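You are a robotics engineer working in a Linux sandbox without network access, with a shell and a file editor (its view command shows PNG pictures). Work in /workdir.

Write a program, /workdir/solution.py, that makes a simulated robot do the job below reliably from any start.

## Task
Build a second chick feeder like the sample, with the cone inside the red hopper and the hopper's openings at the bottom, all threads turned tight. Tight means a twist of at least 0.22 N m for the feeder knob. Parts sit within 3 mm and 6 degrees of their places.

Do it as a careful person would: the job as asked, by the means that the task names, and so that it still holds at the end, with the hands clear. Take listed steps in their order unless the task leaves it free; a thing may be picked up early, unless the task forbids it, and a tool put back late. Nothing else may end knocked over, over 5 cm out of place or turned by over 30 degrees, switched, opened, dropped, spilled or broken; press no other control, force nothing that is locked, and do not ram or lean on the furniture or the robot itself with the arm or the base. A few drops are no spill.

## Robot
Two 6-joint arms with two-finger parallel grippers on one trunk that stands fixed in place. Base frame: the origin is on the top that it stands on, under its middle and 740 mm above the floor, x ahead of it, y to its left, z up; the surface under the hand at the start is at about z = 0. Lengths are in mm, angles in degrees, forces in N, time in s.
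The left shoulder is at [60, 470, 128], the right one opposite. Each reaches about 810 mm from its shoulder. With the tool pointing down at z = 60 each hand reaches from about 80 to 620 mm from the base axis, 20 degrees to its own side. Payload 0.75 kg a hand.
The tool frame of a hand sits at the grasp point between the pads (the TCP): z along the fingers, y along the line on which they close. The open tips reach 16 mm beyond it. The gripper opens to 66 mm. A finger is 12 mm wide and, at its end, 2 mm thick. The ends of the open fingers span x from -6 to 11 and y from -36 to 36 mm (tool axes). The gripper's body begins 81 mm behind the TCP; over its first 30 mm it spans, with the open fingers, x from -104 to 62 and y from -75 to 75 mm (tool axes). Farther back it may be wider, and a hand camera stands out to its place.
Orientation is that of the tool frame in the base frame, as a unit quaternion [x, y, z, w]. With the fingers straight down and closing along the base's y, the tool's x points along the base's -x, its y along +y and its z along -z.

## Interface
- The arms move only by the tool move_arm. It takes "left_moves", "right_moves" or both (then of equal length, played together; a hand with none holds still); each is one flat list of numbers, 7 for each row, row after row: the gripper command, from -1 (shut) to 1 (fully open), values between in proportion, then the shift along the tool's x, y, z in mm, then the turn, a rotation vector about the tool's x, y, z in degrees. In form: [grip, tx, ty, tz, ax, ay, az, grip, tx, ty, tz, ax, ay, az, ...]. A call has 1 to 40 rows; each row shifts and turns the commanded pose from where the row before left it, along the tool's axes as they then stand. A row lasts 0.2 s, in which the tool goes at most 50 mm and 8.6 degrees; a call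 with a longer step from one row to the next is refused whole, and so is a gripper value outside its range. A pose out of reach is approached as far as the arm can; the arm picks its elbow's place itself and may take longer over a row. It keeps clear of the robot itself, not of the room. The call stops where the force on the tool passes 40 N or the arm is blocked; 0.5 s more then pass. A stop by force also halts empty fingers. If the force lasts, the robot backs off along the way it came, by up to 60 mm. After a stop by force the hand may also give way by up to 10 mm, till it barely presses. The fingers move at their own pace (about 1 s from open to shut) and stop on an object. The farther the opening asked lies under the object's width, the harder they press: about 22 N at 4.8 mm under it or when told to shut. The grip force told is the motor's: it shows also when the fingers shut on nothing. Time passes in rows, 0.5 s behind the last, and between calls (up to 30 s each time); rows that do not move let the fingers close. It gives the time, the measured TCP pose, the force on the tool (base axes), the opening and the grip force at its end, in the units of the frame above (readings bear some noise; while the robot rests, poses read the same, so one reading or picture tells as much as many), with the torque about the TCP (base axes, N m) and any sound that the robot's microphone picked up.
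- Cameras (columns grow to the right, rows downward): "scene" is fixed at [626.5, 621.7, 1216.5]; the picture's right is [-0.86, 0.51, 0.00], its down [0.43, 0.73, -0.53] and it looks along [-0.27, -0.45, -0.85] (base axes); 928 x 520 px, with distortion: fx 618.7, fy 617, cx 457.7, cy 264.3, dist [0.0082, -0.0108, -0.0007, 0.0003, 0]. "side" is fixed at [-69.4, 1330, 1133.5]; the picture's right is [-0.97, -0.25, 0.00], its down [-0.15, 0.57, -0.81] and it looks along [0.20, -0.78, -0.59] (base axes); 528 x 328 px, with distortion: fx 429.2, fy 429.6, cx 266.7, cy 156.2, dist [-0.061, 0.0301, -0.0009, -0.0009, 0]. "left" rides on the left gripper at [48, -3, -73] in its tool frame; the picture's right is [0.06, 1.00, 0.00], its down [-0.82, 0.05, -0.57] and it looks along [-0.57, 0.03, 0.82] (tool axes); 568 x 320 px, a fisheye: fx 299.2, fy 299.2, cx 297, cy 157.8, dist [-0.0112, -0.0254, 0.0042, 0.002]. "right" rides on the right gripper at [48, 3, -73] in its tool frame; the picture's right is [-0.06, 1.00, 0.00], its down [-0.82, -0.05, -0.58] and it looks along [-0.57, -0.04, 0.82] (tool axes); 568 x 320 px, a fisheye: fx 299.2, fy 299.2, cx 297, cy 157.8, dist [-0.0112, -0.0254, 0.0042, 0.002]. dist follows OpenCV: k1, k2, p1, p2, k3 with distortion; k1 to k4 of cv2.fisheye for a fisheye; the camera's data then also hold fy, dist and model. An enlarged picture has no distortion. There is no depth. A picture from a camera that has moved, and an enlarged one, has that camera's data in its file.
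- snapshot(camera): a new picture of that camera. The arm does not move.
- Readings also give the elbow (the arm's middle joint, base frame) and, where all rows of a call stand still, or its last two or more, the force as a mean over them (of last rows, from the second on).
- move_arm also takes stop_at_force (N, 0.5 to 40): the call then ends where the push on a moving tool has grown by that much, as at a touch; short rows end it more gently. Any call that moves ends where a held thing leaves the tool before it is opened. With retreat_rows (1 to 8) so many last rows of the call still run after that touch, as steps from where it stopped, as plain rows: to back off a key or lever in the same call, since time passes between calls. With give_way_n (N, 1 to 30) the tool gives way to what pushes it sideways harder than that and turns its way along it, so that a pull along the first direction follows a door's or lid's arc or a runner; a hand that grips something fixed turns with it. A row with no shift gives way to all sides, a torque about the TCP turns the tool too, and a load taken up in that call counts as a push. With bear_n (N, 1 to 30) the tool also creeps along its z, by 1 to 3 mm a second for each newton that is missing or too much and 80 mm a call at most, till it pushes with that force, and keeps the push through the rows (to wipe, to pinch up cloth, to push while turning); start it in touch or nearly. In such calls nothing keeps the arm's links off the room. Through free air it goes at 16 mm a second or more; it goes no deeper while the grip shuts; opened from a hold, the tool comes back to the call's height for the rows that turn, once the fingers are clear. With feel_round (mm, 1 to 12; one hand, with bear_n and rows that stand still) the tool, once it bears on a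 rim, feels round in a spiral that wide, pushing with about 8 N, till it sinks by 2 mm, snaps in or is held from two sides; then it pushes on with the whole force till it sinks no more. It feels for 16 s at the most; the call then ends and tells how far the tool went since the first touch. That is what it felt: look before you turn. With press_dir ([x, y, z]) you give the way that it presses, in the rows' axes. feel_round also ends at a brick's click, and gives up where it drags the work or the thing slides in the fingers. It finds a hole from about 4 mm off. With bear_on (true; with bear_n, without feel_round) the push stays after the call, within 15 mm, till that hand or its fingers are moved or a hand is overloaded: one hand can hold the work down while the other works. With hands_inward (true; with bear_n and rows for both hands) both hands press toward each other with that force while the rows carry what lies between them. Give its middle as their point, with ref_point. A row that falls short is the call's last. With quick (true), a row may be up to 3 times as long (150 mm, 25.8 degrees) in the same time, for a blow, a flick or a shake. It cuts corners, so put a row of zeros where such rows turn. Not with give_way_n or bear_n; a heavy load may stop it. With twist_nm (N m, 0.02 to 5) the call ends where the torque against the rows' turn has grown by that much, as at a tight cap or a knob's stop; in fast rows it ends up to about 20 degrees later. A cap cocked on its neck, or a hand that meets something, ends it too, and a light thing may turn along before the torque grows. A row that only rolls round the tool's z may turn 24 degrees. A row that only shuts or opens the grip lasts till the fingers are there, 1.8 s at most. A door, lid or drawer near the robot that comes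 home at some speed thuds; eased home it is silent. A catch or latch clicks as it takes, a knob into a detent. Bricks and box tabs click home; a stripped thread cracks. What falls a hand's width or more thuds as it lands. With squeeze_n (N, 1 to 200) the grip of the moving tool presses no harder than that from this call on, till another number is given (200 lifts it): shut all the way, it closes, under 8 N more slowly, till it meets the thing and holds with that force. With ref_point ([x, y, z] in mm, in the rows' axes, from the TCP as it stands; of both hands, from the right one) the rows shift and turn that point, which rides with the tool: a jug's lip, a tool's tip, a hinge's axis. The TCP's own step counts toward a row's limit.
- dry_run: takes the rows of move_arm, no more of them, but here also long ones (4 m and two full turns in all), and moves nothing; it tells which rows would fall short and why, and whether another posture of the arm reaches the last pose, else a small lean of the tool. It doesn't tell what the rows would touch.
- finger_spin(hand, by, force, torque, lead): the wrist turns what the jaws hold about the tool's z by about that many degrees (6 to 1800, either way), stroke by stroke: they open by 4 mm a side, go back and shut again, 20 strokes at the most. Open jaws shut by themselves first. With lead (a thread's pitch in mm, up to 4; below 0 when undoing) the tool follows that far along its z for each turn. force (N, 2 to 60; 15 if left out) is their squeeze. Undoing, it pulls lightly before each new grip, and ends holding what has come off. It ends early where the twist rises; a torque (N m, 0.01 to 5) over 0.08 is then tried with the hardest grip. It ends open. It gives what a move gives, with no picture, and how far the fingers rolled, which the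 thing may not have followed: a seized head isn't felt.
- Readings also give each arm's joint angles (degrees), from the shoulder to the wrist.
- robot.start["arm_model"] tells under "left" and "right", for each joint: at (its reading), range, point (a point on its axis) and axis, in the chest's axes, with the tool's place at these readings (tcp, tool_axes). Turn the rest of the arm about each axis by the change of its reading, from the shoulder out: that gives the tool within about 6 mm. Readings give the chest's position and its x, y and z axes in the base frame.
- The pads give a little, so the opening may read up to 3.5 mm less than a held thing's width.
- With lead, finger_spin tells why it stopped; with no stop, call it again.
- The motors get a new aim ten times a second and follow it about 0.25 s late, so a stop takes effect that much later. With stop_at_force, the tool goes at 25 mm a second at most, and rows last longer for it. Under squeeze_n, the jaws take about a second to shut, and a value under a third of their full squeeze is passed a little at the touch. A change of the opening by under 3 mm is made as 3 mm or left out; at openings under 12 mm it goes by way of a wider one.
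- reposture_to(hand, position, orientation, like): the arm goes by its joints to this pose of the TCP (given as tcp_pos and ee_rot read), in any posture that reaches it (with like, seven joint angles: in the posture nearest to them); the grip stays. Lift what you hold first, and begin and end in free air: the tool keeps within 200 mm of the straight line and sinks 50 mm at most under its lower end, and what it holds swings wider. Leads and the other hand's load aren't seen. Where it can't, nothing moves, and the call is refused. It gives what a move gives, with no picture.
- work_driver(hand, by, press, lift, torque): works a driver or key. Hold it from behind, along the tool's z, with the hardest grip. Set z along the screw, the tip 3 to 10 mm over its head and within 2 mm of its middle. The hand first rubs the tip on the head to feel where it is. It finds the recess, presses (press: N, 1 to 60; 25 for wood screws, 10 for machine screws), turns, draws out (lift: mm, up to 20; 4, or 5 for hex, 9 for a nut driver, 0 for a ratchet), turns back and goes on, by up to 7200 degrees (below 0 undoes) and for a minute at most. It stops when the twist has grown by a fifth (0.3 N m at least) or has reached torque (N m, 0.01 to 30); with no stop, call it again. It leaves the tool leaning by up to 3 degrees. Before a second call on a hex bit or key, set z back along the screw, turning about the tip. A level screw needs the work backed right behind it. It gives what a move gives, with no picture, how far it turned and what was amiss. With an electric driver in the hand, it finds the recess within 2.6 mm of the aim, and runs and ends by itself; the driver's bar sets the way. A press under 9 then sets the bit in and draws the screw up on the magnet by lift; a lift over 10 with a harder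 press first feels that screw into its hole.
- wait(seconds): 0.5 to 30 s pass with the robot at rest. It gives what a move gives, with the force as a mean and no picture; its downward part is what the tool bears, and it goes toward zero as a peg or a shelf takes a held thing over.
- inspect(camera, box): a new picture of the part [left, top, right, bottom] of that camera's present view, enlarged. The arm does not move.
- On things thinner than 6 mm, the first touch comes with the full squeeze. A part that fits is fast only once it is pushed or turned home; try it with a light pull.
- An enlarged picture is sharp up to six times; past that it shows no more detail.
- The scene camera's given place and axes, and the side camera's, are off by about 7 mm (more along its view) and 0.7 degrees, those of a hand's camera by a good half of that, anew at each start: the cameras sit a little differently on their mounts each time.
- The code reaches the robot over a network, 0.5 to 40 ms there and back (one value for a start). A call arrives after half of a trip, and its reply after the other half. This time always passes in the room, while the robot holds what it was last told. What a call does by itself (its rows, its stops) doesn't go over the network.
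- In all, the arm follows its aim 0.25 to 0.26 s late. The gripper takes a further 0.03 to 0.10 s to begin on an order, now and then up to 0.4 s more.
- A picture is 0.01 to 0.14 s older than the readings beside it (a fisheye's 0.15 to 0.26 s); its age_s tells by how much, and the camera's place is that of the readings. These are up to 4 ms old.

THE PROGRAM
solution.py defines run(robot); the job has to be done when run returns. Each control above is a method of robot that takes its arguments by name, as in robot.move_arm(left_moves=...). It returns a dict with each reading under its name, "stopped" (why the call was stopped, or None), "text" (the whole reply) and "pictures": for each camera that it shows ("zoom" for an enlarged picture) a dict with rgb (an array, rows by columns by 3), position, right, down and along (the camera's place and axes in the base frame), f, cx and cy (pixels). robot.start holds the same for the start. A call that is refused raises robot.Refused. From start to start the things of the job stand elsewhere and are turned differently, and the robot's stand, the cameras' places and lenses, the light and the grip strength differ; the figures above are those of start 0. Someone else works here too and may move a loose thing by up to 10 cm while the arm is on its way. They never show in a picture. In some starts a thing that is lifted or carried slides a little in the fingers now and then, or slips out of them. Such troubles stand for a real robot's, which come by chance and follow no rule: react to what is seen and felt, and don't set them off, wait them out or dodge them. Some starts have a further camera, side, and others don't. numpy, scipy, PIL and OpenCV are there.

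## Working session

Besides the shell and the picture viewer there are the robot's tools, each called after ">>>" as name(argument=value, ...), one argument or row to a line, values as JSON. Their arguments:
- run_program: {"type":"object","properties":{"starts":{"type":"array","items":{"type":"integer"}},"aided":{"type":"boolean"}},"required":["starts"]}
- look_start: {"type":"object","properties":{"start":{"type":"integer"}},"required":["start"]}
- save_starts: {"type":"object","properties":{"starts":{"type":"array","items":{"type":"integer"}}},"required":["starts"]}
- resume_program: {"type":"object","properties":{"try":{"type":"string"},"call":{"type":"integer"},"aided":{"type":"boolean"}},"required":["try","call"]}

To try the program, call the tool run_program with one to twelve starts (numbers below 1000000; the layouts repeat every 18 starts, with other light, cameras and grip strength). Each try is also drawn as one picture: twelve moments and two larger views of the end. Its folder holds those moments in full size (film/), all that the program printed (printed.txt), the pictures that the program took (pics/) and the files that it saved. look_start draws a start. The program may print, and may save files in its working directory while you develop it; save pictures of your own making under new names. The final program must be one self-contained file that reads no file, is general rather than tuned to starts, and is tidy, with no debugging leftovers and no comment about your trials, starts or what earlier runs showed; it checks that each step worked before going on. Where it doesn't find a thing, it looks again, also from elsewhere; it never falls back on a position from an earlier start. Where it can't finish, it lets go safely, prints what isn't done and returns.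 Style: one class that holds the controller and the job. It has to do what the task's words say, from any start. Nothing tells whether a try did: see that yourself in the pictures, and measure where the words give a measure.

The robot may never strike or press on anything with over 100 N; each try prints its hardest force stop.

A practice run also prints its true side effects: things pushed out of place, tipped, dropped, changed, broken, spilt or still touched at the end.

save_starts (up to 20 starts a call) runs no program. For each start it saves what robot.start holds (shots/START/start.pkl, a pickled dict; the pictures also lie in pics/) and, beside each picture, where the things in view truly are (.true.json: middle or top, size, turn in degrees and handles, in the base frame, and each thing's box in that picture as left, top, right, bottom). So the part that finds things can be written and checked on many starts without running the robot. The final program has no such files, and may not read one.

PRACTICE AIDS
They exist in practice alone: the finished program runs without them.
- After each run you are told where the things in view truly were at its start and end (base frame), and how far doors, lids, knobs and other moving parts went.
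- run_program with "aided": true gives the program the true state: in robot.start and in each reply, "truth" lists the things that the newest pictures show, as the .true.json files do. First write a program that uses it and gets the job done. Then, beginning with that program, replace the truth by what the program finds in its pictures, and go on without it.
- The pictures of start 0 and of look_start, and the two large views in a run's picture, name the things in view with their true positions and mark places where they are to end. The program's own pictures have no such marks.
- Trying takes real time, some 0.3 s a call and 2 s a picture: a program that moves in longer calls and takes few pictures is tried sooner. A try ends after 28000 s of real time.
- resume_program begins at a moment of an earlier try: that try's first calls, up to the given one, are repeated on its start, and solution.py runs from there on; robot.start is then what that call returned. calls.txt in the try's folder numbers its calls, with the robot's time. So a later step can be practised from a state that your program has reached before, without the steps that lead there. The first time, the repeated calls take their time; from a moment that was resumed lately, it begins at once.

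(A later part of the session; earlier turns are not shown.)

```bash
cd /workdir && cat src/c_motion.py src/d_look.py
```

```text
# ----------------------------------------------------------------------- controller and job

class FeederBuilder:
    def __init__(self, robot):
        self.robot = robot
        self.reading = robot.start
        self.lenses = robot.start["pictures"]
        self.arms = {}
        self.things = {}  # poses of the dish, the loose parts, the rack and the sample
        self.slots = RACK_SLOTS.tolist()  # places in the rack that still hold a bar
        self.fitted = []  # (name, pose on the dish) of the parts that are in place
        self.sightings = []  # views of the dish, from which the arms' errors are reckoned
        self.surveyed = False
        self.last_places = {}  # where parts were when they were last seen or held
        for hand in HANDS:
            shoulder = np.add(robot.start["arm_model"][hand]["point"][1], robot.start["chest position"])
            mount = invert(self.read_pose(hand)) @ camera_of(self.lenses[hand])
            self.arms[hand] = SimpleNamespace(
                shoulder=shoulder, given_mount=mount, seen_mount=mount, mount=mount, offsets=np.zeros(6),
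                aim=backward(shoulder, self.read_pose(hand)), sag=np.zeros(6), sense=np.zeros(6),
                opening=OPEN, held=None)

    # ---- where things are

    def read_pose(self, hand):
        return frame(Rotation.from_quat(self.reading[hand + "_ee_rot"]).as_matrix(), self.reading[hand + "_tcp_pos"])

    def joints(self, hand):
        return backward(self.arms[hand].shoulder, self.read_pose(hand))

    def tool_at(self, hand, joints):
        return forward(self.arms[hand].shoulder, joints + self.arms[hand].offsets)

    def tool(self, hand):
        return self.tool_at(hand, self.joints(hand))

    def joints_for(self, hand, pose):
        return backward(self.arms[hand].shoulder, pose) - self.arms[hand].offsets

    def width(self, hand):
        return self.reading[hand + "_grip_width"]

    def is_holding(self, hand):
        held = self.arms[hand].held
        return held is not None and -4.5 < self.width(hand) - GRIPS[held.name].width < 2

    def push(self, hand, way=DOWN):
        return -np.dot(self.reading[hand + "_ft_force"], way)

    def bearing(self, hand, point):
        x, y = np.subtract(point[:2], self.arms[hand].shoulder[:2])
        return np.degrees(np.arctan2(y, x))

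    def distance(self, hand, point):
        return length(np.subtract(point[:2], self.arms[hand].shoulder[:2]))

    def nearest_first(self, point):
        return sorted(HANDS, key=lambda hand: self.distance(hand, point))

    def reaches(self, hand, pose, spare=0.0):
        joints = self.joints_for(hand, pose)
        return bool(((joints > JOINT_LOW + spare) & (joints < JOINT_HIGH - spare)).all())

    def model(self, name):
        if name == "dish":
            return model_of([("dish", np.eye(4))] + self.fitted)
        if name == "rack":
            return rack_model(self.slots)
        return feeder_model() if name == "sample" else part_model(name)

    def pieces(self, without=None):
        """(name, pose) of all that stands on the table, but for the part at the pose `without`."""
        pieces = [(name, pose @ place) for thing, pose in self.things.items() if pose is not without
                  for name, place in self.model(thing).pieces]
        return [(name, pose) for name, pose in pieces if without is None or not np.allclose(pose, without)]

    def limbs(self, hand):
        """Balls (middle, radius) along the hand and the forearm."""
        arm, tool = self.arms[hand], self.tool(hand)
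        azimuth, rise = (self.joints(hand) + arm.offsets)[:2]
        elbow = arm.shoulder + UPPER_ARM * euler("ZY", [azimuth, -rise])[:, 0]
        wrist = carry(tool, (0, 0, -WRIST_TO_TCP))
        balls = [(carry(tool, point), radius) for point, radius in (
            ((0, 0, -25), 45), ((0, 45, -90), 42), ((0, -45, -90), 42), ((0, 0, -150), 45), ((-75, 0, -130), 40))]
        return balls + [(point, 45) for point in np.linspace(wrist, elbow, 6)]

    def obstacles(self, hand, without=None, both_arms=False):
        columns = [(0, 0, 50, 0, 75), (0, 0, 24, 75, 900)]
        columns += [(*arm.shoulder[:2], 105, 0, 130) for arm in self.arms.values()]
        if both_arms:
            columns += [(x, y, r, z - r, z + r) for (x, y, z), r in self.limbs(OTHER[hand])]
        if "rack" in self.things:
            columns += [(*carry(self.things["rack"], (0, y, 0))[:2], 58, 0, RACK_TOP) for y in (-62, 0, 62)]
        if "sample" in self.things:
            columns.append((*self.things["sample"][:2, 3], 88, 0, 110))
        return columns + [column for name, pose in self.pieces(without) for column in columns_of(name, pose)]

    def hull(self, hand):
        """Points on the hand and on what it holds, in the tool frame."""
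        arm = self.arms[hand]
        points = [HAND_BODY, finger_points(max(self.width(hand), arm.opening))]
        if arm.held:
            points.append(carry(arm.held.pose, solid_points(arm.held.name)))
        return np.vstack(points)

    # ---- moving

    def send(self, hand, aims, **options):
        """Commands the arm through the given joint angles."""
        arm = self.arms[hand]
        last, rows = forward(arm.shoulder, arm.aim), []
        for aim in [*aims, aims[-1]]:
            goal = forward(arm.shoulder, aim)
            step = invert(last) @ goal
            count = int(max(length(step[:3, 3]) / 48, length(vector_of(step)) / 8.4)) + 1
            poses = [between(last, goal, share) for share in np.linspace(0, 1, count + 1)]
            for step in (invert(before) @ after for before, after in zip(poses, poses[1:])):
                rows.append([2 * arm.opening / OPEN - 1, *step[:3, 3], *vector_of(step)])
            last = goal
        astray = False
        for first in range(0, len(rows), 40):
            moves = [float(value) for row in rows[first:first + 40] for value in row]
            self.reading = self.robot.move_arm(**{hand + "_moves": moves}, **options)
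            astray = astray or "out of reach" in self.reading["text"]
            if self.reading["stopped"]:
                break
        arm.aim = aims[-1]
        if astray or self.reading["stopped"]:
            arm.aim, arm.sense = self.joints(hand) + arm.sag, np.zeros(6)
        if arm.held and not arm.opening and not self.is_holding(hand):
            raise Setback(f"the {arm.held.name} isn't between the fingers any more")
        return not self.reading["stopped"]

    def bend_elbow(self, hand):
        """Draws in a stretched arm. Tipping the tool past the wrist's end bends the elbow the right way."""
        if self.reading[hand + "_joint angles"][3] < 24:
            azimuth, rise, bend, _, _, roll = self.joints(hand)
            self.send(hand, [np.array([azimuth, rise - bend / 2 + 6, 1, 0, 138, roll])])
            self.send(hand, [self.joints(hand) + (0, 15, 30, 0, -22, 0)])

    def follow(self, hand, path, touching=False, **options):
        """Takes the joints through the path, aiming ahead of each by its play and its sag."""
        arm = self.arms[hand]
        anchor, aims = self.joints(hand), []
        for joints in np.clip(path, JOINT_LOW - 4, JOINT_HIGH + 4):
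            turning = np.abs(joints - anchor) > 0.06
            arm.sense = np.where(turning, np.sign(joints - anchor), arm.sense)
            anchor = np.where(turning, joints, anchor)
            aims.append(joints + arm.sag + arm.sense * JOINT_PLAY)
        unhindered = self.send(hand, aims, **options)
        if unhindered and not touching:
            arm.sag = np.clip(arm.aim - self.joints(hand) - arm.sense * JOINT_PLAY, -4, 4)
        return unhindered

    def glide(self, hand, goal, pace=12.0, **options):
        """Moves the tool along a straight line, by pace mm a row on average."""
        start = self.tool(hand)
        step = invert(start) @ goal
        rows = int(max(length(step[:3, 3]) / pace, length(vector_of(step)) / 5)) + 3
        shares = np.sin(np.linspace(0, np.pi / 2, rows + 1)[1:])
        return self.follow(hand, [self.joints_for(hand, between(start, goal, s)) for s in shares], **options)

    def advance(self, hand, goal, point, stride=3.0, way=DOWN, slack=0.0, beyond=0.0, push=9.0):
        """Steps a point of the tool one way to where goal has it, or that far beyond, or till it pushes.

        Each step steers out what the point is off to the side by more than slack. Never turning
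        back keeps the joints' friction steady. Returns how far short of its goal the point stays.
        """
        arm, target = self.arms[hand], carry(goal, point)
        miss = target - carry(self.tool(hand), point)
        free, trailing = self.push(hand, way), 0.0
        for _ in range(60):
            gap, pushed = miss @ way, self.push(hand, way) - free
            if gap + beyond < 0.7 or pushed > push + 7 * (trailing <= 2) or trailing > 1.1 * push:
                break
            step = min(max(gap / 3, 3), stride, gap + beyond + 0.3)
            aside = (miss - gap * way) * max(0, 1 - slack / (length(miss - gap * way) + 1e-6))
            if not self.shift_aim(hand, step * way + 0.7 * aside):
                return (target - carry(self.tool(hand), point)) @ way
            miss = target - carry(self.tool(hand), point)
            trailing = max(0, trailing + step - 1.1 * (gap - miss @ way))
            if trailing < 1:
                free = (free + self.push(hand, way)) / 2
                arm.sag = arm.aim - self.joints(hand) - arm.sense * JOINT_PLAY
        return miss @ way

    def rising(self, hand, pose, height):
        """Poses from this one up to the height, drawn in or out as far as the arm's reach asks."""
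        poses = [pose]
        outward = toward(self.bearing(hand, pose[:3, 3]))
        while poses[-1][2, 3] < height - 1:
            higher = moved(poses[-1], (0, 0, min(20, height - poses[-1][2, 3])))
            options = (moved(higher, shift * outward) for shift in sorted(range(-100, 60, 5), key=abs))
            higher = next((option for option in options if self.reaches(hand, option)), None)
            if higher is None:
                break
            poses.append(higher)
        return poses

    def route(self, hand, goal, height):
        """Joint angles that lead up to the height, across and down to the goal, in steps of a row."""
        up, down = self.rising(hand, self.tool(hand), height), self.rising(hand, goal, height)[::-1]
        start, end = self.joints_for(hand, up[-1]), self.joints_for(hand, down[0])
        rows = int(max(np.abs((end - start) / (3.5, 3.5, 5, 6, 6, 7.5)).max(), 1)) + 1
        across = []
        for share in np.linspace(0, 1, rows + 1)[1:-1]:
            pose = self.tool_at(hand, start + share * (end - start))
            across.append(self.rising(hand, pose, up[-1][2, 3] + share * (down[0][2, 3] - up[-1][2, 3]))[-1])
        path = [self.joints_for(hand, pose) for pose in up + across + down]
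        return path[1:-1] + [path[-1] + share * (path[-2] - path[-1]) for share in (0.4, 0.12, 0)]

    def free_route(self, hand, goal):
        """A route that is clear of all that is known and high over all that may have moved, or None."""
        hull, columns, start = self.hull(hand), self.obstacles(hand, both_arms=True), self.tool(hand)
        wanted = min(14, *(clearance(carry(pose, hull), columns) - 3 for pose in (start, goal)))
        high = SAFE_HEIGHT - min(carry(moved(pose, -pose[:3, 3]), hull)[:, 2].min() for pose in (start, goal))
        step = invert(start) @ goal
        near = length(goal[:2, 3] - start[:2, 3]) < 90 and length(vector_of(step)) < 45 and wanted > 3
        best = (-np.inf, None)
        for height in [0, max(start[2, 3], goal[2, 3]) + 25] * bool(near) + [high, high + 40, high + 90, high - 40]:
            path = self.route(hand, goal, height)
            room = min(clearance(carry(self.tool_at(hand, joints), hull), columns) for joints in path)
            best = max(best, (room, path), key=lambda option: option[0])
            if room >= wanted:
                break
        return best[1] if best[0] >= min(wanted, 3) else None

    def travel(self, hand, goal, detour=True):
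        """Takes the tool to the goal; where there is no direct route, with both arms drawn back first."""
        if not self.reaches(hand, goal, -4):
            raise Setback(f"the {hand} hand can't reach its goal")
        path = self.free_route(hand, goal)
        if path is None and detour:
            for each in (OTHER[hand], hand):
                self.park(each)
            path = self.free_route(hand, goal)
        if path is None:
            raise Setback(f"the {hand} hand has no free way")
        if not self.follow(hand, path):
            raise Setback(f"the {hand} hand met something on its way")

    def outlook(self, hand, bearing, radius=230.0, tilt=-8.0):
        """A pose high over the table at that bearing from the shoulder, counted toward the middle."""
        axes = euler("z", INWARD[hand] * bearing)
        return frame(pointing(INWARD[hand] * bearing, tilt),
                     self.arms[hand].shoulder * (1, 1, 0) + axes @ (radius, 0, 330))

    def park(self, hand):
        home = self.outlook(hand, 5, 270, 0)
        if length(home[:3, 3] - self.tool(hand)[:3, 3]) > 30:
            self.travel(hand, home, detour=False)

    def shift_aim(self, hand, shift):
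        arm = self.arms[hand]
        aim, shares = forward(arm.shoulder, arm.aim), np.linspace(0, 1, int(length(shift) / 3.5) + 2)[1:]
        return self.send(hand, [backward(arm.shoulder, moved(aim, share * shift)) for share in shares])

    def roll(self, hand, angle, **options):
        """Turns the last joint alone to that angle."""
        aim = self.arms[hand].aim
        angles = np.linspace(aim[5], angle, int(abs(angle - aim[5]) / 58) + 2)[1:]
        return self.send(hand, [np.r_[aim[:5], angle] for angle in angles], **options)

    def set_opening(self, hand, opening, **options):
        self.arms[hand].opening = float(np.clip(opening, 0, OPEN))
        self.send(hand, [self.arms[hand].aim], **options)

    # ---- looking

    def take_view(self, camera, target=None, radius=0.0):
        """A new picture; with a target, enlarged round a ball there. None if that is out of sight."""
        if target is None:
            picture = self.robot.snapshot(camera=camera)["pictures"][camera]
        else:
            lens = self.lenses[camera]
            eye = self.tool(camera) @ self.arms[camera].mount if camera in HANDS else camera_of(lens)
            x, y, z = carry(invert(eye), target)
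            if z < 20:
                return None
            half = max(radius * length((x, y, z)) / z**2, 0.1)
            corners = distort(lens, np.array([x, y]) / z + half * np.array([(-1, -1), (1, -1), (1, 1), (-1, 1)]))
            low = np.maximum(corners.min(0), 0).astype(int)
            high = np.minimum(corners.max(0), lens["rgb"].shape[1::-1]).astype(int)
            if (high - low).min() < 16:
< truncated lines 285-295 >
    def look(self, camera, target=None, radius=0.0):
        """A new view in which the robot's own hands are masked."""
        view = self.take_view(camera, target, radius)
        for hand in HANDS if view else ():
            tool, fingers = self.tool(hand), finger_points(self.width(hand))
            if hand == camera:
                tool = view.camera @ invert(self.arms[hand].mount)
            for side in (fingers[fingers[:, 1] > 0], fingers[fingers[:, 1] < 0]):
                blot_out(view, carry(tool, side[side[:, 2] > -30]))
                blot_out(view, carry(tool, side[side[:, 2] < -25]))
            if hand != camera:
                for middle, size in self.limbs(hand)[1:]:
                    blot_out(view, middle + box_points((-0.75 * size,) * 3, (0.75 * size,) * 3, 99))
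        return view

    def screens(self, without=()):
        """What may hide things: all parts on the table and in the hands, but those at the given poses."""
        pieces = self.pieces() + [(arm.held.name, self.tool(hand) @ arm.held.pose)
                                  for hand, arm in self.arms.items() if arm.held]
        return [(name, pose) for name, pose in pieces
                if not any(name == other and np.allclose(pose, place, atol=0.01) for other, place in without)]

    def measure(self, camera, name, guess, span=12.0, doubt=ON_TABLE, turns=(0,), own=None):
        """Fits a thing near the guess in an enlarged view; None where the picture doesn't bear it out."""
        model = self.model(name)
        size = max(length(carry(place, solid_points(part)) - model.middle).max() for part, place in model.pieces)
        size += 25 * bool(model.lines)
        view = self.look(camera, carry(guess, model.middle), min(size, 125) + span + 4)
        if view is None:
            return None
        own = self.things.get(name, guess) if own is None else own
        view.screens = self.screens([(part, own @ place) for part, place in model.pieces])
        found = fit(view, model, guess, doubt, span, turns)
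        found.view = view
        return found if found.score > 0.55 else None

    def viewpoints(self, hand, target, distances, tilts=(0, 20, 40, -15), turns=(0, 30, -30, 60, -60, 95, -95)):
        """Free poses from which the hand's camera has the target in the clear part of its picture."""
        hull, columns, screens = self.hull(hand), self.obstacles(hand, both_arms=True), self.screens()
        eye, sight = self.arms[hand].mount[:3, 3], euler("y", -21)[:, 2]
        for distance in distances:
            for tilt in tilts:
                for turn in turns:
                    axes = pointing(self.bearing(hand, target) + turn, tilt)
                    pose = frame(axes, target - axes @ (eye + distance * sight))
                    if not self.reaches(hand, pose, 4) or clearance(carry(pose, hull), columns) < 30:
                        continue
                    if not any(screened(SOLIDS[name].profile, carry(invert(place), [target]),
                                        carry(invert(place), carry(pose, eye)), 60)[0]
                               for name, place in screens if name != "dish"):
                        yield pose

    def face(self, hand, target, distance, alone=True, **options):
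        """Takes the hand's camera to where it sees the target well; False if there is no such place."""
        if alone:
            self.make_way(hand, target)
        for pose in self.viewpoints(hand, target, distance * np.array([1, 1.25, 1.55, 1.9]), **options):
            if self.free_route(hand, pose):
                self.travel(hand, pose)
                return True
        return False

    def make_way(self, hand, place):
        """Parks the other hand if it stands anywhere near the place."""
        if min(length(middle[:2] - place[:2]) for middle, _ in self.limbs(OTHER[hand])) < 330:
            self.park(OTHER[hand])

    # ---- finding the parts

    def tour(self, near=None):
        """Takes the hands to one outlook after another, first over a given place, and names each hand there."""
        for hand in self.nearest_first(near) if near is not None else ():
            if self.face(hand, near * (1, 1, 0), 330):
                yield hand
        for radius, tilt, bearings in ((230, -8, (55, 25, 80, -5)), (380, -5, (40, 65, 15, -15)), (200, 12, (70, 40, 10))):
            for hand in HANDS:
                self.park(OTHER[hand])
                for bearing in bearings:
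                    self.travel(hand, self.outlook(hand, bearing, radius, tilt))
                    yield hand

    def bare(self, view):
        """The view with all known things masked."""
        view = altered(view, blind=view.blind.copy(), slopes={})
        for part, pose in self.screens():
            blot_out(view, carry(pose, solid_points(part)))
        if "rack" in self.things:
            blot_out(view, carry(self.things["rack"], box_points((*-RACK_HALF, 0), (*RACK_HALF, RACK_TOP), 300)))
        return view

    def find_standing(self, hand, view, name, rough=False):
        """Spots a thing on the bare table in the view and confirms it in an enlarged one; or None."""
        model, colour = self.model(name), SOLIDS[name].colour if name in SOLIDS else "wood"
        small = name in ("bar", "cone", "tube", "lid", "knob")
        turns = {"dish": (0, 17, 34), "ring": (0, 17, 34), "rack": (0, 180)}.get(name, (0,))
        if name == "dish" and self.fitted:
            model = model_of([piece for piece in model.pieces if piece[0] != "bar"])
            turns = np.arange(21) * SOCKET_STEP / 3
        places = box_points((-60, -720, 0), (700, 720, 0), 3 if small else 6)[::2]
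        for score, guess in spot(self.bare(view), model, colour, places):
            if score > (0.5 if name == "sample" else 0.62):
                doubt = (30, 30, 20, 4, 4, 8) if rough else (25, 25, 2, 0.6, 0.6, 8)
                found = self.measure(hand, name, guess, 10 if small else 25, doubt, turns)
                if found and self.is_credible(name, found):
                    return found
        return None

    def is_credible(self, name, found, least_seen=0.8):
        if name == "sample":
            return True
        colour = SOLIDS[name].colour if name in SOLIDS else "wood"
        least = {"rack": 0.76, "dish": 0.62 if self.fitted else 0.68}.get(name, 0.68)
        return found.score > least and stands_out(found.view, self.model(name), found.pose, colour, least_seen) > 0.5

    def is_possible(self, view, name, pose):
        """Whether the part could rest so, on the table or on something but in nothing, and be seen there."""
        points, columns = carry(pose, solid_points(name)), self.obstacles(HANDS[0])
        core = carry(pose, np.linspace((0, 0, 0), (0, 0, SOLIDS[name].height), 12))
        lowest = points[:, 2].min()
        return (lowest > -9 and (lowest < 9 or clearance(points, columns) < 4)
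                and clearance(core, [column for column in columns if column[4] > 30]) > 0
                and share_in_sight(view, part_model(name), pose) > 0.5)

    def ledges(self):
        """Places on and beside the things against which a part doesn't stand out."""
        places = [carry(self.things["rack"], (x, y, z)) for x, z in ((-50, 0), (0, RACK_TOP), (50, 0)) for y in (-75, 0, 75)]
        on_top = any(part == "ring" for part, _ in self.fitted)
        for name, heights in (("dish", [14] + [SEAT["ring"] + 12] * on_top), ("ring", [6])):
            if name in self.things:
                places += [carry(self.things[name], (*socket, z)) for socket in SOCKETS for z in heights]
        return np.array(places)

    def find_fallen(self, hand, view, name):
        """Spots a part that stands or lies on the table or on other things, and confirms it; or None."""
        view.screens, results = self.screens(), []
        for places in (patches(self.bare(view), name), self.ledges()):
            places = places[in_sight(view, project(view, places)) & (np.abs(places[:, :2] - (320, 0)) < (380, 700)).all(1)]
            for guess in spot_anyhow(view, name, places, self.is_possible):
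                found = self.measure(hand, name, guess, 6, ANYHOW)
                if found and name != "bar":
                    flipped = fit(found.view, part_model(name), found.pose @ end_over_end(name), ANYHOW)
                    found.pose, found.score = max((found.pose, found.score), (flipped.pose, flipped.score),
                                                  key=lambda option: option[1])
                if found and found.score > 0.72 and self.is_possible(found.view, name, found.pose):
                    results.append(found)
            if results:
                return max(results, key=lambda found: found.score)
        return None

    def search(self, names, rough=False):
        """Looks over the table till the named things are found. The sample only needs avoiding."""
        for count, hand in enumerate(self.tour()):
            view = self.look(hand)
            for name in names:
                found = name not in self.things and self.find_standing(hand, view, name, rough)
                if found:
                    self.things[name] = found.pose
            if all(name in self.things or (name == "sample" and count > 6) for name in names):
                return

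    def require(self, name):
        if name not in self.things:
            self.search([name], rough=not self.surveyed)
        if name not in self.things:
            raise Setback(f"the {name} can't be found")

    # ---- calibration

    def sight_fingers(self, hand):
        """Finds where the camera truly sits, from the outline of the fingers against the dish."""
        arm, results = self.arms[hand], []
        for opening in (40, 24):
            self.set_opening(hand, opening)
            view = self.take_view(hand, carry(self.tool(hand), (0, 0, 8)), 50)
            view.camera = arm.given_mount
            model = finger_model(self.width(hand))
            results.append(max((fit(view, model, frame(position=depth * arm.given_mount[:3, 2]),
                                    (5, 5, 5, 0.4, 0.4, 0.4), 6) for depth in (-8, 0, 8)),
                               key=lambda result: result.score))
        self.set_opening(hand, OPEN)
        tips = [carry(result.pose, (0, 0, FINGERTIP)) for result in results]
        if min(result.score for result in results) < 0.6 or length(tips[0] - tips[1]) > 2:
            return False
        arm.mount = arm.seen_mount = moved(arm.given_mount, (0, 0, FINGERTIP) - np.mean(tips, axis=0))
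        return True

    def sight_dish(self, hand, spot_number):
        """Records one view of the dish for the calibration."""
        known = sum(sighting.hand == hand for sighting in self.sightings) >= 3
        found = self.measure(hand, "dish", self.things["dish"], 20 if known else 70, (40, 40, 25, 5, 5, 8),
                             (0,) if known else (0, 17, -17))
        if found is None or found.score < 0.68:
            return False
        self.sightings.append(SimpleNamespace(hand=hand, joints=found.view.joints, spot=spot_number,
                                              seen=invert(found.view.camera) @ found.pose))
        return True

    def solve_arms(self):
        """Fits joint offsets and camera mounts such that all views show the dish flat at one spot."""
        middle, tip = (0, 0, 28), frame(position=(0, 0, FINGERTIP))
        spots = sorted({sighting.spot for sighting in self.sightings})

        def adopt(values):
            for arm, own in zip(self.arms.values(), values[:24].reshape(2, 12)):
                arm.offsets = own[:6]
                arm.mount = tip @ frame(rotation_of(own[6:9]), own[9:]) @ invert(tip) @ arm.seen_mount

        def dish_in(sighting):
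            return self.tool_at(sighting.hand, sighting.joints) @ self.arms[sighting.hand].mount @ sighting.seen

        def misses(values):
            adopt(values)
            rows = []
            for sighting in self.sightings:
                x, y, yaw = values[24:].reshape(-1, 3)[spots.index(sighting.spot)]
                dish = dish_in(sighting)
                turns = dish[0, 2] * 57.3, dish[1, 2] * 57.3, wrap(yaw_of(dish) - yaw, SOCKET_STEP)
                rows.append(np.r_[(carry(dish, middle) - (x, y, 28)) / 0.5, np.divide(turns, 0.15)]
                            * min(1, 300 / length(sighting.seen[:3, 3])))
            return np.r_[np.ravel(rows), values[:24] / np.tile([2] * 6 + [0.4] * 3 + [0.4] * 3, 2)]

        latest = [dish_in([s for s in self.sightings if s.spot == number][-1]) for number in spots]
        start = np.r_[np.ravel([np.r_[arm.offsets, np.zeros(6)] for arm in self.arms.values()]),
                      np.ravel([(*dish[:2, 3], yaw_of(dish)) for dish in latest])]
        result = least_squares(misses, start, loss="soft_l1", f_scale=2, max_nfev=25)
        adopt(result.x)
        x, y, yaw = result.x[-3:]
        self.things["dish"] = upright(x, y, 0, yaw)
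        return np.abs(result.fun[:-24]).reshape(-1, 6).max(1)

    def calibrate(self, hand, count, new_spot=False):
        """Views the dish from very different postures and refits the arms after each view."""
        self.park(OTHER[hand])
        number = max((sighting.spot for sighting in self.sightings), default=0) + new_spot
        fingers_seen = self.arms[hand].seen_mount is not self.arms[hand].given_mount
        visited = []
        for _ in range(2 * count):
            dish = self.things["dish"][:3, 3] + (0, 0, 40)
            poses = [pose for pose in self.viewpoints(hand, dish, (300, 380, 480), turns=(0, 40, -40, 80, -80, 125, -125))
                     if pose[2, 3] > SAFE_HEIGHT + 25]
            nearest = min((length(pose[:3, 3] - dish) for pose in poses), default=0)
            poses = [pose for pose in poses if length(pose[:3, 3] - dish) < nearest + 130]
            if not poses:
                break
            postures = [self.joints_for(hand, pose) * (2, 1, 1, 1, 1, 0.5) for pose in poses]
            novelty = [min((length(posture - old) for old in visited), default=0) for posture in postures]
            visited.append(postures[np.argmax(novelty)])
            if not self.free_route(hand, poses[np.argmax(novelty)]):
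                continue
            self.travel(hand, poses[np.argmax(novelty)])
            if not self.sight_dish(hand, number):
                number += 1
                del self.things["dish"]
                self.require("dish")
                self.park(OTHER[hand])
                continue
            if self.solve_arms()[-1] > 12:
                number = self.sightings[-1].spot = number + 1
                self.solve_arms()
            if not fingers_seen:
                fingers_seen = self.sight_fingers(hand)
                self.solve_arms()
            count -= 1
            if count <= 0 and fingers_seen:
                return
        raise Setback(f"the {hand} hand's camera can't be calibrated")
```

```bash
cd /workdir && cat src/e_handle.py
```

```text
    # ---- choosing how to take a part

    def best_heading(self, hand, place, steps, headings, opening, columns):
        """The heading at which the tool, at place @ turn @ step for all steps, has the most room."""
        hull = np.vstack([HAND_BODY, finger_points(opening)])
        best = SimpleNamespace(merit=-np.inf, room=-np.inf, heading=0.0)
        for heading in headings:
            poses = [upright(*place, heading) @ step for step in steps]
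            if not all(self.reaches(hand, pose, 2) and carry(pose, HAND_BODY)[:, 2].min() > 5 for pose in poses):
                continue
            room = min(clearance(carry(pose, hull), columns) for pose in poses)
            strain = abs(wrap(heading - self.bearing(hand, place))) / 40
            strain += max(0, 50 - min(self.joints_for(hand, pose)[2] for pose in poses)) / 4
            if min(room, 14) - strain > best.merit:
                best = SimpleNamespace(merit=min(room, 14) - strain, room=room, heading=heading)
        return best

    def headings(self, hand, place):
        return self.bearing(hand, place) + np.arange(-165, 166, 15)

    def grips(self, name, tilts=None):
        """Poses of the tool in the frame of the part, which is counted as turned to the tool's heading."""
        grip = GRIPS[name]
        return [frame(pointing(0, tilt), (0, aside, grip.height)) @ frame(position=(0, 0, -PINCH))
                for tilt in tilts or grip.tilts for aside in grip.asides]

    def way_in(self, name):
        """How far the tool stays back, along its fingers, for them to be over the part."""
        return min(SOLIDS[name].height - GRIPS[name].height, 60) + FINGERTIP - PINCH + 9

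    def pick_heading(self, hand, name, pose, grip, without=None):
        steps = [grip @ frame(position=(0, 0, -back)) for back in (0, 20, self.way_in(name) + 35)]
        headings = self.headings(hand, pose[:3, 3])
        columns = self.obstacles(hand, pose if without is None else without)
        if name == "dish":
            columns += columns_of(name, pose)[:1]
        return self.best_heading(hand, pose[:3, 3], steps + [moved(grip, (0, 0, 35))], headings,
                                 GRIPS[name].opening, columns)

    def seat_heading(self, hand, name, seat, grip, headings=None, short=0.0):
        top = (ENTRY[name] if name == "bar" else ROD_TOP) + 14 - seat[2, 3]
        steps = [moved(grip, (0, 0, z)) for z in (short, (short + top) / 2, top)]
        steps.append(steps[0] @ frame(position=(0, 0, -self.way_in(name))))
        headings = self.headings(hand, seat[:3, 3]) if headings is None else headings
        return self.best_heading(hand, seat[:3, 3], steps, headings, min(GRIPS[name].width + 6, OPEN),
                                 self.obstacles(hand))

    # ---- taking and holding

    def pick(self, hand, name, pose, grip, way, lift=32.0, short=0.0):
        """Takes the part from about that pose, with the grip counted from its frame turned that way."""
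        arm, back = self.arms[hand], self.way_in(name)

        def grasp(distance):
            return turned_to(pose, way) @ grip @ frame(position=(0, 0, -distance))

        self.set_opening(hand, GRIPS[name].opening)
        self.make_way(hand, pose[:3, 3])
        self.travel(hand, grasp(back + 35))
        pose = self.locate(hand, name, pose)
        for distance in (back + 18, back + 6):
            self.glide(hand, grasp(distance), 6)
        pose = self.locate(hand, name, pose)
        if self.advance(hand, grasp(0), (0, 0, PINCH), 8, grasp(0)[:3, 2]) > 4:
            self.let_go(hand, name)
            raise Setback(f"the fingers didn't get round the {name}")
        self.set_opening(hand, 0)
        part = pose if SOLIDS[name].sockets else turned_to(pose, way)
        arm.held = SimpleNamespace(name=name, pose=invert(self.tool(hand)) @ part, grip=grip, short=short,
                                   twist=yaw_of(invert(turned_to(pose, way)) @ part), seated=not lift)
        if not self.is_holding(hand):
            self.let_go(hand, name)
            raise Setback(f"the fingers didn't close on the {name}")
        self.forget(name, pose)
        if lift:
            self.glide(hand, moved(self.tool(hand), (0, 0, lift)), 4)

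    def forget(self, name, pose):
        """Notes that the part no longer stands at that pose."""
        self.last_places[name] = pose[:3, 3]
        if self.things.pop(name, None) is None:
            self.slots.remove(min(self.slots, key=lambda slot: length(self.slot_pose(slot)[:3, 3] - pose[:3, 3])))

    def slot_pose(self, slot):
        return self.things["rack"] @ upright(*slot, RACK_FOOT)

    def locate(self, hand, name, pose):
        """The pose of a part that should be near this one, from a new picture."""
        racked = name not in self.things
        if racked:
            found = self.measure(hand, name, pose, 5, (6, 6, 1.2, 1, 1, 1), own=pose)
        elif name == "dish":
            found = self.measure(hand, name, pose)
            found = found if found and found.score > 0.58 else None
        elif lean_of(pose) > 4 or pose[2, 3] > 5:
            found = self.measure(hand, name, pose, 8, np.divide(ANYHOW, 2))
        else:
            found = self.measure(hand, name, pose)
            found = found if found and self.is_credible(name, found, 0.25) else None
        if found is None:
            self.forget(name, pose)
            raise Setback(f"the {name} isn't where it was")
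        if racked:
            shift = found.pose[:3, 3] - pose[:3, 3]
            self.things["rack"] = moved(self.things["rack"], shift)
            return moved(pose, shift)
        self.things[name] = found.pose
        return found.pose

    def check_hold(self, hand):
        """Measures how the part sits between the fingers."""
        arm = self.arms[hand]
        model, part = part_model(arm.held.name), SOLIDS[arm.held.name]
        middle = carry(arm.held.pose, model.middle)
        view = self.look(hand, carry(self.tool(hand), middle), max(part.radius, part.height / 3) + 12)
        view.camera = arm.mount
        found = fit(view, model, arm.held.pose, (4, 1.5, 4, 2, 6, 2), 6)
        if found.score > 0.5:
            arm.held.pose = found.pose

    def let_go(self, hand, name):
        """Takes the push off, opens the fingers and draws them off the part."""
        self.arms[hand].held, self.last_places[name] = None, self.tool(hand)[:3, 3]
        self.follow(hand, [self.joints(hand)], touching=True)
        self.set_opening(hand, min(GRIPS[name].width + 8, OPEN))
        self.glide(hand, self.tool(hand) @ frame(position=(0, 0, -self.way_in(name))), 6)

    def ways_to_take(self, name, lying, angles, hands=HANDS):
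        """How the hands can take the part if it lies so, at one of the angles (tilt to its axis, lean aside)."""
        hull = np.vstack([HAND_BODY, finger_points(GRIPS[name].opening)])
        rest = carry(lying, solid_points(name))[:, 2].min()
        columns = [column for column in self.obstacles(hands[0], self.things[name]) if rest < 6 or column[4] > rest + 19]
        for turn in [np.eye(4)] + [end_over_end(name)] * (name == "bar"):
            for rank, (tilt, lean) in enumerate(angles):
                grip = self.grips(name, (tilt,))[0] @ frame(position=(0, 0, -(2.5 + abs(lean) / 7) * (name == "bar")))
                way = rotation_of(lean * lying[:3, 2]) @ DOWN * np.sign(tilt)
                steps = [turned_to(lying @ turn, way) @ grip @ frame(position=(0, 0, -back))
                         for back in (0, 20, self.way_in(name) + 35)]
                if lean_of(steps[0]) < 124 or carry(steps[0], HAND_BODY)[:, 2].min() < 5:
                    continue
                for hand in (hand for hand in hands if all(self.reaches(hand, step, 2) for step in steps)):
                    room = min(clearance(carry(step, hull), columns) for step in steps)
                    merit = min(room, 14) - max(0, 50 - self.joints_for(hand, steps[0])[2]) / 4 - rank // 2 / 2
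                    if room > -4:
                        yield SimpleNamespace(merit=merit, room=room, hand=hand, turn=turn, tilt=tilt, grip=grip, way=way)

    def take_lying(self, name, take):
        self.things[name] = self.things[name] @ take.turn
        self.pick(take.hand, name, self.things[name], take.grip, take.way)

    def lay_handy(self, name):
        """Moves a fallen part to where, and lays it such that, a hand can take it at a slant."""
        spots, room = self.free_spots(SOLIDS[name].height / 2 + 20, self.things[name])
        for take in sorted(self.ways_to_take(name, self.things[name], ACROSS), key=lambda take: -take.merit)[:3]:
            costs = [abs(self.distance(take.hand, spot) - 440) + 2 * max(0, 70 - gap) for spot, gap in zip(spots, room)]
            for index in np.argsort(costs)[:60:10]:
                for yaw in self.headings(take.hand, spots[index])[::2]:
                    place = upright(*spots[index], 0, yaw) @ resting_poses(name)[1]
                    leaves = self.ways_to_take(name, place, [(take.tilt, 0)], (take.hand,))
                    if (any(leave.merit > 8 and np.allclose(leave.turn, np.eye(4)) for leave in leaves)
                            and any(slant.merit > 8 for slant in self.ways_to_take(name, place, SLANTS))):
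                        self.take_lying(name, take)
                        return self.put_down(take.hand, turned_to(place, DOWN * np.sign(take.tilt)))
        self.forget(name, self.things[name])
        raise Setback(f"no hand can get at the fallen {name}")

    def pick_fallen(self, name, seat):
        """Takes a lying part at a slant, such that the hand can also hold it upright. Tells which hand."""
        takes = [take for take in self.ways_to_take(name, self.things[name], SLANTS) if take.room > 1]
        if not takes:
            self.lay_handy(name)
            takes = list(self.ways_to_take(name, self.things[name], SLANTS))
        for take in takes if name == "bar" else ():
            take.merit += max(self.seat_heading(take.hand, name, seat, take.grip).merit, -30)
        take = max(takes, key=lambda take: take.merit)
        self.take_lying(name, take)
        return take.hand

    # ---- setting down

    def put_down(self, hand, place):
        """Sets the held part down in that pose."""
        held = self.arms[hand].held
        place = place @ upright(yaw=held.twist)
        if held.name == "dish":
            self.glide(hand, moved(place @ invert(held.pose), (0, 0, 7)), 6)
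        else:
            over = 30 + RACK_TOP * (held.name == "bar")
            self.travel(hand, moved(place @ invert(held.pose), (0, 0, over)))
            self.check_hold(hand)
            self.glide(hand, moved(place @ invert(held.pose), (0, 0, over - 18)), 5)
        self.advance(hand, place @ invert(held.pose), held.pose[:3, 3], slack=1, beyond=4, push=6)
        self.let_go(hand, held.name)
        self.things[held.name] = place

    def put_aside(self, hand):
        """Stands the held part on a free spot of the table; a bar goes back into the rack."""
        held = self.arms[hand].held
        if held.name == "bar":
            places = [self.slot_pose(slot)[:3, 3] for slot in RACK_SLOTS.tolist() if slot not in self.slots]
        else:
            spots, room = self.free_spots(SOLIDS[held.name].radius, None)
            costs = [sum(max(0, self.distance(each, spot) - 470) for each in (hand, self.worker()))
                     + 2 * max(0, 55 - gap) for spot, gap in zip(spots, room)]
            places = [(*spots[index], 0) for index in np.argsort(costs)[:120:4] if room[index] > 10]
        for place in places:
            leave = self.pick_heading(hand, held.name, upright(*place), held.grip)
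            if leave.room > 5:
                return self.put_down(hand, upright(*place, leave.heading))
        raise Setback(f"there is no place to put the {held.name}")
```

```bash
cd /workdir && cat src/z_job.py
```

```text
    # ---- making room and bringing things within reach

    def worker(self):
        return self.nearest_first(self.things["dish"][:3, 3])[0]

    def free_spots(self, radius, without):
        """Spots on the table where something that wide has room, with how much room it has."""
        spots = box_points((120, -480, 0), (440, 480, 0), 10)[::2, :2]
        x, y, size = np.array(self.obstacles(HANDS[0], without)).T[:3]
        return spots, (np.hypot(spots[:, :1] - x, spots[:, 1:] - y) - size).min(1) - radius

    def awkwardness(self, spot):
        """How far a dish at this spot lies beyond the arms' easy reach."""
        away = {hand: self.distance(hand, spot) for hand in HANDS}
        limits = [3 * (min(away.values()) - 495), 190 - length(spot)]
        for name, limit, needed in (("rack", 510, self.slots), ("ring", 600, True)):
            if needed and name in self.things:
                limits.append(away[self.nearest_first(self.things[name][:3, 3])[0]] - limit)
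        return np.maximum(limits, 0).sum()

    def place_dish(self):
        """Carries the dish, just off the table, to where the arms can work on it, if it isn't there."""
        dish = self.things["dish"]
        here = dish[:2, 3]
        if self.awkwardness(here) < 45:
            return
        spots, room = self.free_spots(85, dish)
        columns = self.obstacles(HANDS[0], dish)
        costs = [self.awkwardness(spot) + 0.05 * length(spot - here) + max(0, 35 - gap) for spot, gap in zip(spots, room)]
        wanted = min(clearance(np.array([[*here, 10]]), columns) - 1, 85 + 10)
        for index in np.argsort(costs):
            spot = spots[index]
            if costs[index] > self.awkwardness(here) - 15:
                return
            if room[index] < 10 or clearance(np.linspace((*here, 10), (*spot, 10), 30), columns) < wanted:
                continue
            for grip in self.grips("dish"):
                for hand in HANDS:
                    start = self.pick_heading(hand, "dish", dish, grip)
                    if start.room < 6:
                        continue
                    heading = start.heading + self.bearing(hand, spot) - self.bearing(hand, here)
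                    steps = [grip, grip @ frame(position=(0, 0, -self.way_in("dish")))]
                    if self.best_heading(hand, (*spot, 0), steps, [heading], 40, columns).room >= 6:
                        self.pick(hand, "dish", dish, grip, toward(start.heading), lift=6)
                        self.put_down(hand, upright(*spot, 0, heading))
                        self.calibrate(hand, 4, new_spot=True)
                        self.calibrate(OTHER[hand], 4)
                        return

    def restage(self, name):
        """Stands a part that no hand can both take and fit where one can."""
        pose = self.things[name]
        spots, room = self.free_spots(SOLIDS[name].radius, pose)
        costs = [max(0, self.distance(self.worker(), spot) - 470) + 0.1 * length(spot - pose[:2, 3]) + 2 * max(0, 55 - gap)
                 for spot, gap in zip(spots, room)]
        tilts = GRIPS[name].tilts if name == "ring" else (0, 15, 30, 45)
        takes = [(hand, grip, self.pick_heading(hand, name, pose, grip))
                 for grip in self.grips(name, tilts) for hand in HANDS]
        for index in np.argsort(costs)[:120:4]:
            place = upright(*spots[index])
            if room[index] < 15 or length(place[:2, 3] - pose[:2, 3]) < 30:
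                continue
            for hand, grip, take in takes:
                leave = take.room > 3 and self.pick_heading(hand, name, place, grip, without=pose)
                if leave and leave.room > 10:
                    self.pick(hand, name, pose, grip, toward(take.heading))
                    return self.put_down(hand, place @ upright(yaw=leave.heading))
        raise Setback(f"the {name} is out of reach")

    # ---- fitting a part

    def seat_headings(self, hand, name, twist):
        """The ring only goes on where its holes meet the bars; other parts go on at any heading."""
        if name != "ring":
            return None
        dish = self.things["dish"]
        bearing = self.bearing(hand, dish[:3, 3])
        return bearing + wrap(yaw_of(dish) - twist + SOCKET_STEP * np.arange(7) - bearing)

    def next_seat(self, name):
        """Where on the dish the part belongs; bars fill the holes from the far side on."""
        if name != "bar":
            return upright(z=SEAT[name])
        taken = [place[:2, 3] for part, place in self.fitted if part == "bar"]
        free = [socket for socket in SOCKETS if all(length(socket - other) > 1 for other in taken)]
        hand = self.nearest_first(self.things["rack"][:3, 3])[0]
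        socket = max(free, key=lambda socket: self.distance(hand, carry(self.things["dish"], (*socket, 0))))
        return upright(*socket, SEAT[name])

    def plan(self, name, seat):
        """The best hand, grip and part to fit at the seat, or None."""
        poses = [self.things[name]] if name in self.things else [self.slot_pose(slot) for slot in self.slots]
        best = None
        for rank, grip in enumerate(self.grips(name)):
            for hand in HANDS:
                pose = min(poses, key=lambda pose: self.distance(hand, pose[:3, 3]))
                take = self.pick_heading(hand, name, pose, grip)
                if take.room < (0 if self.is_over(name, pose, seat) else 3):
                    continue
                twist = yaw_of(pose) - take.heading
                for short in (0, 10, 20, 30, 40) if name == "cone" else (0,):
                    fit_in = self.seat_heading(hand, name, seat, grip, self.seat_headings(hand, name, twist), short)
                    merit = take.merit + fit_in.merit - rank / len(GRIPS[name].asides) * 2.5 - short / 5
                    if fit_in.room > (-2 if name == "ring" else 3) and (best is None or merit > best.merit):
                        best = SimpleNamespace(merit=merit, hand=hand, pose=pose, grip=grip, short=short,
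                                               heading=take.heading)
        return best

    def is_over(self, name, pose, seat):
        """Whether the part has found its way in, to whatever depth."""
        return length(pose[:2, 3] - seat[:2, 3]) < max(8, SOLIDS[name].profile[0, 0]) and lean_of(pose) < 20

    def fetch(self, name, seat):
        """Gets the part into a hand that can fit it, and tells which hand that is."""
        if name in self.things and lean_of(self.things[name]) > 20:
            hand = self.pick_fallen(name, seat)
            if name == "bar":
                return hand
            self.put_aside(hand)
        plan = self.plan(name, seat)
        if plan is None and name != "bar" and not self.is_over(name, self.things[name], seat):
            self.restage(name)
            plan = self.plan(name, seat)
        if plan is None:
            raise Setback(f"no hand can fit the {name}")
        lift = 32
        if self.is_over(name, plan.pose, seat):
            lift = 0 if name == "knob" else max(ENTRY[name] + 24 - plan.pose[2, 3], 12)
        self.pick(plan.hand, name, plan.pose, plan.grip, toward(plan.heading), lift, plan.short)
        return plan.hand

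    def watch(self, hand):
        """Has the other hand's camera measure the dish and the held part against each other."""
        held, observer = self.arms[hand].held, OTHER[hand]
        dish = self.measure(observer, "dish", self.things["dish"])
        guess = self.tool(hand) @ held.pose
        part = dish and self.measure(observer, held.name, guess, 8, (6, 6, 6, 4, 4, 4), own=guess)
        if not part:
            return False
        self.things["dish"], held.pose = dish.pose, invert(self.tool(hand)) @ part.pose
        return True

    def mate(self, hand, local):
        """Sets the held part onto its seat."""
        held = self.arms[hand].held
        name, seat = held.name, self.things["dish"] @ local
        choice = self.seat_heading(hand, name, seat, held.grip, self.seat_headings(hand, name, held.twist), held.short)
        if choice.room < -2:
            self.put_aside(hand)
            raise Setback(f"the {hand} hand can't reach the seat of the {name}")
        turn = choice.heading + held.twist - yaw_of(seat)

        def over(height, aside=0):
            seat = self.things["dish"] @ local
            place = upright(*seat[:2, 3], seat[2, 3] + height - local[2, 3], yaw_of(seat) + turn)
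            return place @ frame(position=(0, aside, 0)) @ invert(held.pose)

        self.make_way(hand, seat[:3, 3])
        if name == "bar":
            self.travel(hand, over(ENTRY[name] + 22))
        else:
            asides = [0] if name == "ring" else np.array([1, -1]) * (SOLIDS[name].radius + 28)
            self.travel(hand, max((over(ROD_TOP + 20, aside) for aside in asides),
                                  key=lambda pose: self.joints_for(hand, pose)[2]))
        for attempt in range(5):
            self.check_hold(hand)
            if name == "ring" or attempt > 1 or (name == "bar" and lean_of(held.grip) < 142):
                if not (self.face(OTHER[hand], seat[:3, 3], 300, alone=False) and self.watch(hand)):
                    self.locate(hand, "dish", self.things["dish"])
            elif name == "bar" or not attempt:
                self.locate(hand, "dish", self.things["dish"])
            if name != "bar" and not attempt:
                self.glide(hand, over(ROD_TOP + 22), 8)
            if name in ("ring", "tube"):
                self.glide(hand, over(ENTRY[name] + 26), 6)
            self.glide(hand, over(ENTRY[name] + 13), 4)
            if name == "ring":
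                self.watch(hand)
            self.advance(hand, over(ENTRY[name] + 1), held.pose[:3, 3])
            if self.advance(hand, over(ENTRY[name] - 6), held.pose[:3, 3], slack=0.5, push=7) < 2:
                return self.seat(hand, over(local[2, 3] + held.short))
            self.glide(hand, over(ENTRY[name] + 24), 4)
        raise Setback(f"the {name} doesn't find its way in")

    def seat(self, hand, goal):
        """Lowers a part that has found its way in till it rests, rocking it where it catches."""
        arm, held = self.arms[hand], self.arms[hand].held
        foot, held.seated = held.pose[:3, 3], True
        if held.name == "knob":
            self.advance(hand, goal, foot, slack=1, push=5)
            return
        for rocking in (0, 3, 4, 5):
            if rocking:
                for angle in np.array([1, -2, 2, -2, 1]) * rocking * (0.4 if held.name == "ring" else 1):
                    self.roll(hand, arm.aim[5] + angle)
            gap = (carry(self.tool(hand), foot) - carry(goal, foot))[2]
            if gap > 1.5 and self.push(hand) < 16:
                gap = self.advance(hand, goal, foot, 10, slack=1.2, beyond=0 if held.short else 1.5, push=6)
            if gap < 1.5:
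                return

    def is_seated(self, hand, name, local):
        """Whether the hand's camera shows the part on its seat."""
        seat = self.things["dish"] @ local
        found = self.measure(hand, name, seat, 6, (1.5, 1.5, 8, 2, 2, 2), own=seat)
        return bool(found) and found.score > 0.62 and -5 < found.pose[2, 3] - seat[2, 3] < 3

    # ---- the knob

    def regrip(self, hand, angle, deepest=4.5):
        """Lets the knob go, rolls to the angle and takes it again where it now stands."""
        arm = self.arms[hand]
        knob = self.tool(hand) @ arm.held.pose
        self.follow(hand, [self.joints(hand)], touching=True)
        self.set_opening(hand, GRIPS["knob"].opening)
        self.roll(hand, angle)
        found = self.measure(hand, "knob", knob, 8, (6, 6, 6, 0.6, 0.6, 1), own=self.tool(hand) @ arm.held.pose)
        if found:
            knob = upright(*found.pose[:3, 3], yaw_of(self.tool(hand)) + 180)
            self.things["dish"][:2, 3] = knob[:2, 3]
            goal = knob @ arm.held.grip
            miss = goal[:3, 3] - self.tool(hand)[:3, 3]
            if length(miss[:2]) > 3 or miss[2] > deepest:
                for height in (20, 9):
                    self.glide(hand, moved(goal, (0, 0, height)), 4)
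            self.advance(hand, goal, (0, 0, PINCH))
        self.set_opening(hand, 0)
        arm.held.pose = invert(self.tool(hand)) @ knob

    def twist_home(self, hand):
        """Turns the seated knob in small steps, bearing on it to keep the dish still. Returns the twist."""
        arm, widths = self.arms[hand], {}
        self.regrip(hand, -60, deepest=2)
        lowest = (self.tool(hand) @ arm.held.pose @ arm.held.grip)[2, 3] - 7
        for angle in (-49, -38, -27, None):
            widths[arm.aim[5]] = self.width(hand)
            self.set_opening(hand, 42)
            self.roll(hand, min(widths, key=widths.get) if angle is None else angle)
            self.set_opening(hand, 0)
        twists = [0.0, 0.0]
        while len(twists) < 25 and min(twists[-2:]) < FULL_TWIST and self.tool(hand)[2, 3] > lowest:
            for _ in range(5):
                if self.push(hand) < 9 and self.tool(hand)[2, 3] > lowest:
                    self.shift_aim(hand, 1.3 * DOWN)
            self.roll(hand, arm.aim[5] + 3)
            twists.append(self.reading[hand + "_moment"][2])
            if self.width(hand) > min(widths.values()) + 1.3:
                break
        self.roll(hand, arm.aim[5] - 3)
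        return np.sort(twists)[-2]

    def tighten(self, hand):
        """Runs the knob down its thread, stroke by stroke, and turns it tight."""
        self.park(OTHER[hand])
        twists = []
        for _ in range(18):
            if not self.roll(hand, 150, twist_nm=SEATED_TWIST) or self.reading[hand + "_moment"][2] > 0.14:
                twists.append(self.twist_home(hand))
                if twists[-1] >= FULL_TWIST or (len(twists) > 1 and max(twists) >= LEAST_TWIST):
                    return
            self.regrip(hand, -150)
        raise Setback("the knob doesn't come tight")

    # ---- finding a part again

    def is_missing(self, name):
        spare_bars = len(self.slots) >= ORDER[len(self.fitted):].count("bar")
        return name not in self.things and not (name == "bar" and spare_bars)

    def look_at_seat(self, name, local):
        """Whether the part is on its seat. If it is caught above it, notes where."""
        seat = self.things["dish"] @ local
        for hand in self.nearest_first(seat[:3, 3]):
            if not self.face(hand, carry(seat, (0, 0, SOLIDS[name].height / 2)), 240, tilts=(20, 40, 0)):
                continue
            seat = self.locate(hand, "dish", self.things["dish"]) @ local
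            if name != "knob" and self.is_seated(hand, name, local):
                return True
            turns = (0, 17, 34) if name == "ring" else (0,)
            found = self.measure(hand, name, moved(seat, (0, 0, 6)), 20, (5, 5, 15, 6, 6, 10), turns, own=seat)
            if found and found.score > 0.7 and self.is_over(name, found.pose, seat) and found.pose[2, 3] > seat[2, 3] - 5:
                self.things[name] = found.pose
                break
        return False

    def look_at_rack(self):
        """Notes the bars that stand in slots which were thought empty."""
        for hand in self.nearest_first(self.things["rack"][:3, 3])[:1]:
            if self.face(hand, carry(self.things["rack"], (0, 0, 50)), 300):
                for slot in RACK_SLOTS.tolist():
                    pose = self.slot_pose(slot)
                    found = slot not in self.slots and self.measure(hand, "bar", pose, 4, (3, 3, 1.2, 1, 1, 1), own=pose)
                    if found and found.score > 0.7:
                        self.slots.append(slot)

    def find(self, name, local):
        """Looks for a part that is missing, nearest places first. True if it turns out to be on its seat."""
        last = self.last_places.get(name)
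        if last is not None and length((last - self.things["dish"][:3, 3])[:2]) < 130 and self.look_at_seat(name, local):
            return True
        if name == "bar" and self.is_missing(name) and length((last - self.things["rack"][:3, 3])[:2]) < 140:
            self.look_at_rack()
        if not self.is_missing(name):
            return False
        for hand in self.tour(last):
            view = self.look(hand)
            fallen, standing = self.find_fallen(hand, view, name), self.find_standing(hand, view, name)
            if fallen or standing:
                better = standing if standing and (not fallen or standing.score > fallen.score - 0.08) else fallen
                self.things[name] = better.pose
                return False
        raise Setback(f"the {name} can't be found")

    # ---- the whole job

    def survey(self):
        """Calibrates both arms on the dish and finds all the things on the table."""
        for hand in HANDS:
            self.bend_elbow(hand)
        self.require("dish")
        for hand in self.nearest_first(self.things["dish"][:3, 3]):
            self.calibrate(hand, 8)
        self.search(["sample", "ring", "rack", "tube", "lid", "cone", "knob"])
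        self.require("rack")
        self.surveyed = True

    def release(self):
        """Frees a hand whose part has left it or is on the dish already."""
        for hand, arm in self.arms.items():
            if arm.held and (arm.held.seated or arm.held.name == "dish" or not self.is_holding(hand)):
                self.let_go(hand, arm.held.name)

    def install(self, name, local):
        """One go at fitting a part, from wherever it is: on the table, in a hand or lost."""
        self.release()
        hand = next((hand for hand in HANDS if self.arms[hand].held), None)
        dish_has_moved = "dish" not in self.things
        self.require("dish")
        if hand is None:
            if name == "cone" or (dish_has_moved and name not in ("lid", "knob")):
                self.place_dish()
            if self.is_missing(name) and self.find(name, local):
                return
            hand = self.fetch(name, self.things["dish"] @ local)
        if not self.arms[hand].held.seated:
            self.mate(hand, local)
        if name == "knob":
            self.tighten(hand)
        self.let_go(hand, name)
        if not self.is_seated(hand, name, local):
            raise Setback(f"the {name} isn't seen on its seat")

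    def withdraw(self, hand):
        """Puts down what the hand still holds and draws it back."""
        self.release()
        if self.arms[hand].held:
            self.put_aside(hand)
        self.park(hand)

    def persist(self, step, *arguments):
        """Goes at a step till it works; False if it doesn't."""
        setbacks = []
        while len(setbacks) < PATIENCE and all(setbacks.count(kind) < 4 for kind in setbacks):
            try:
                step(*arguments)
                return True
            except (Setback, self.robot.Refused) as setback:
                setbacks.append(str(setback))
                print(f"Setback: {setback}.")
        return False

    def build(self):
        going = self.surveyed or self.persist(self.survey)
        while going and len(self.fitted) < len(ORDER):
            name = ORDER[len(self.fitted)]
            local = self.next_seat(name)
            going = self.persist(self.install, name, local)
            if going:
                self.fitted.append((name, local))
        for hand in HANDS:
            self.persist(self.withdraw, hand)
        left = ORDER[len(self.fitted):]
        print(f"Not done. Still to fit: {', '.join(left)}." if left else "The feeder is built and its knob is tight.")


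def run(robot):
    FeederBuilder(robot).build()
```

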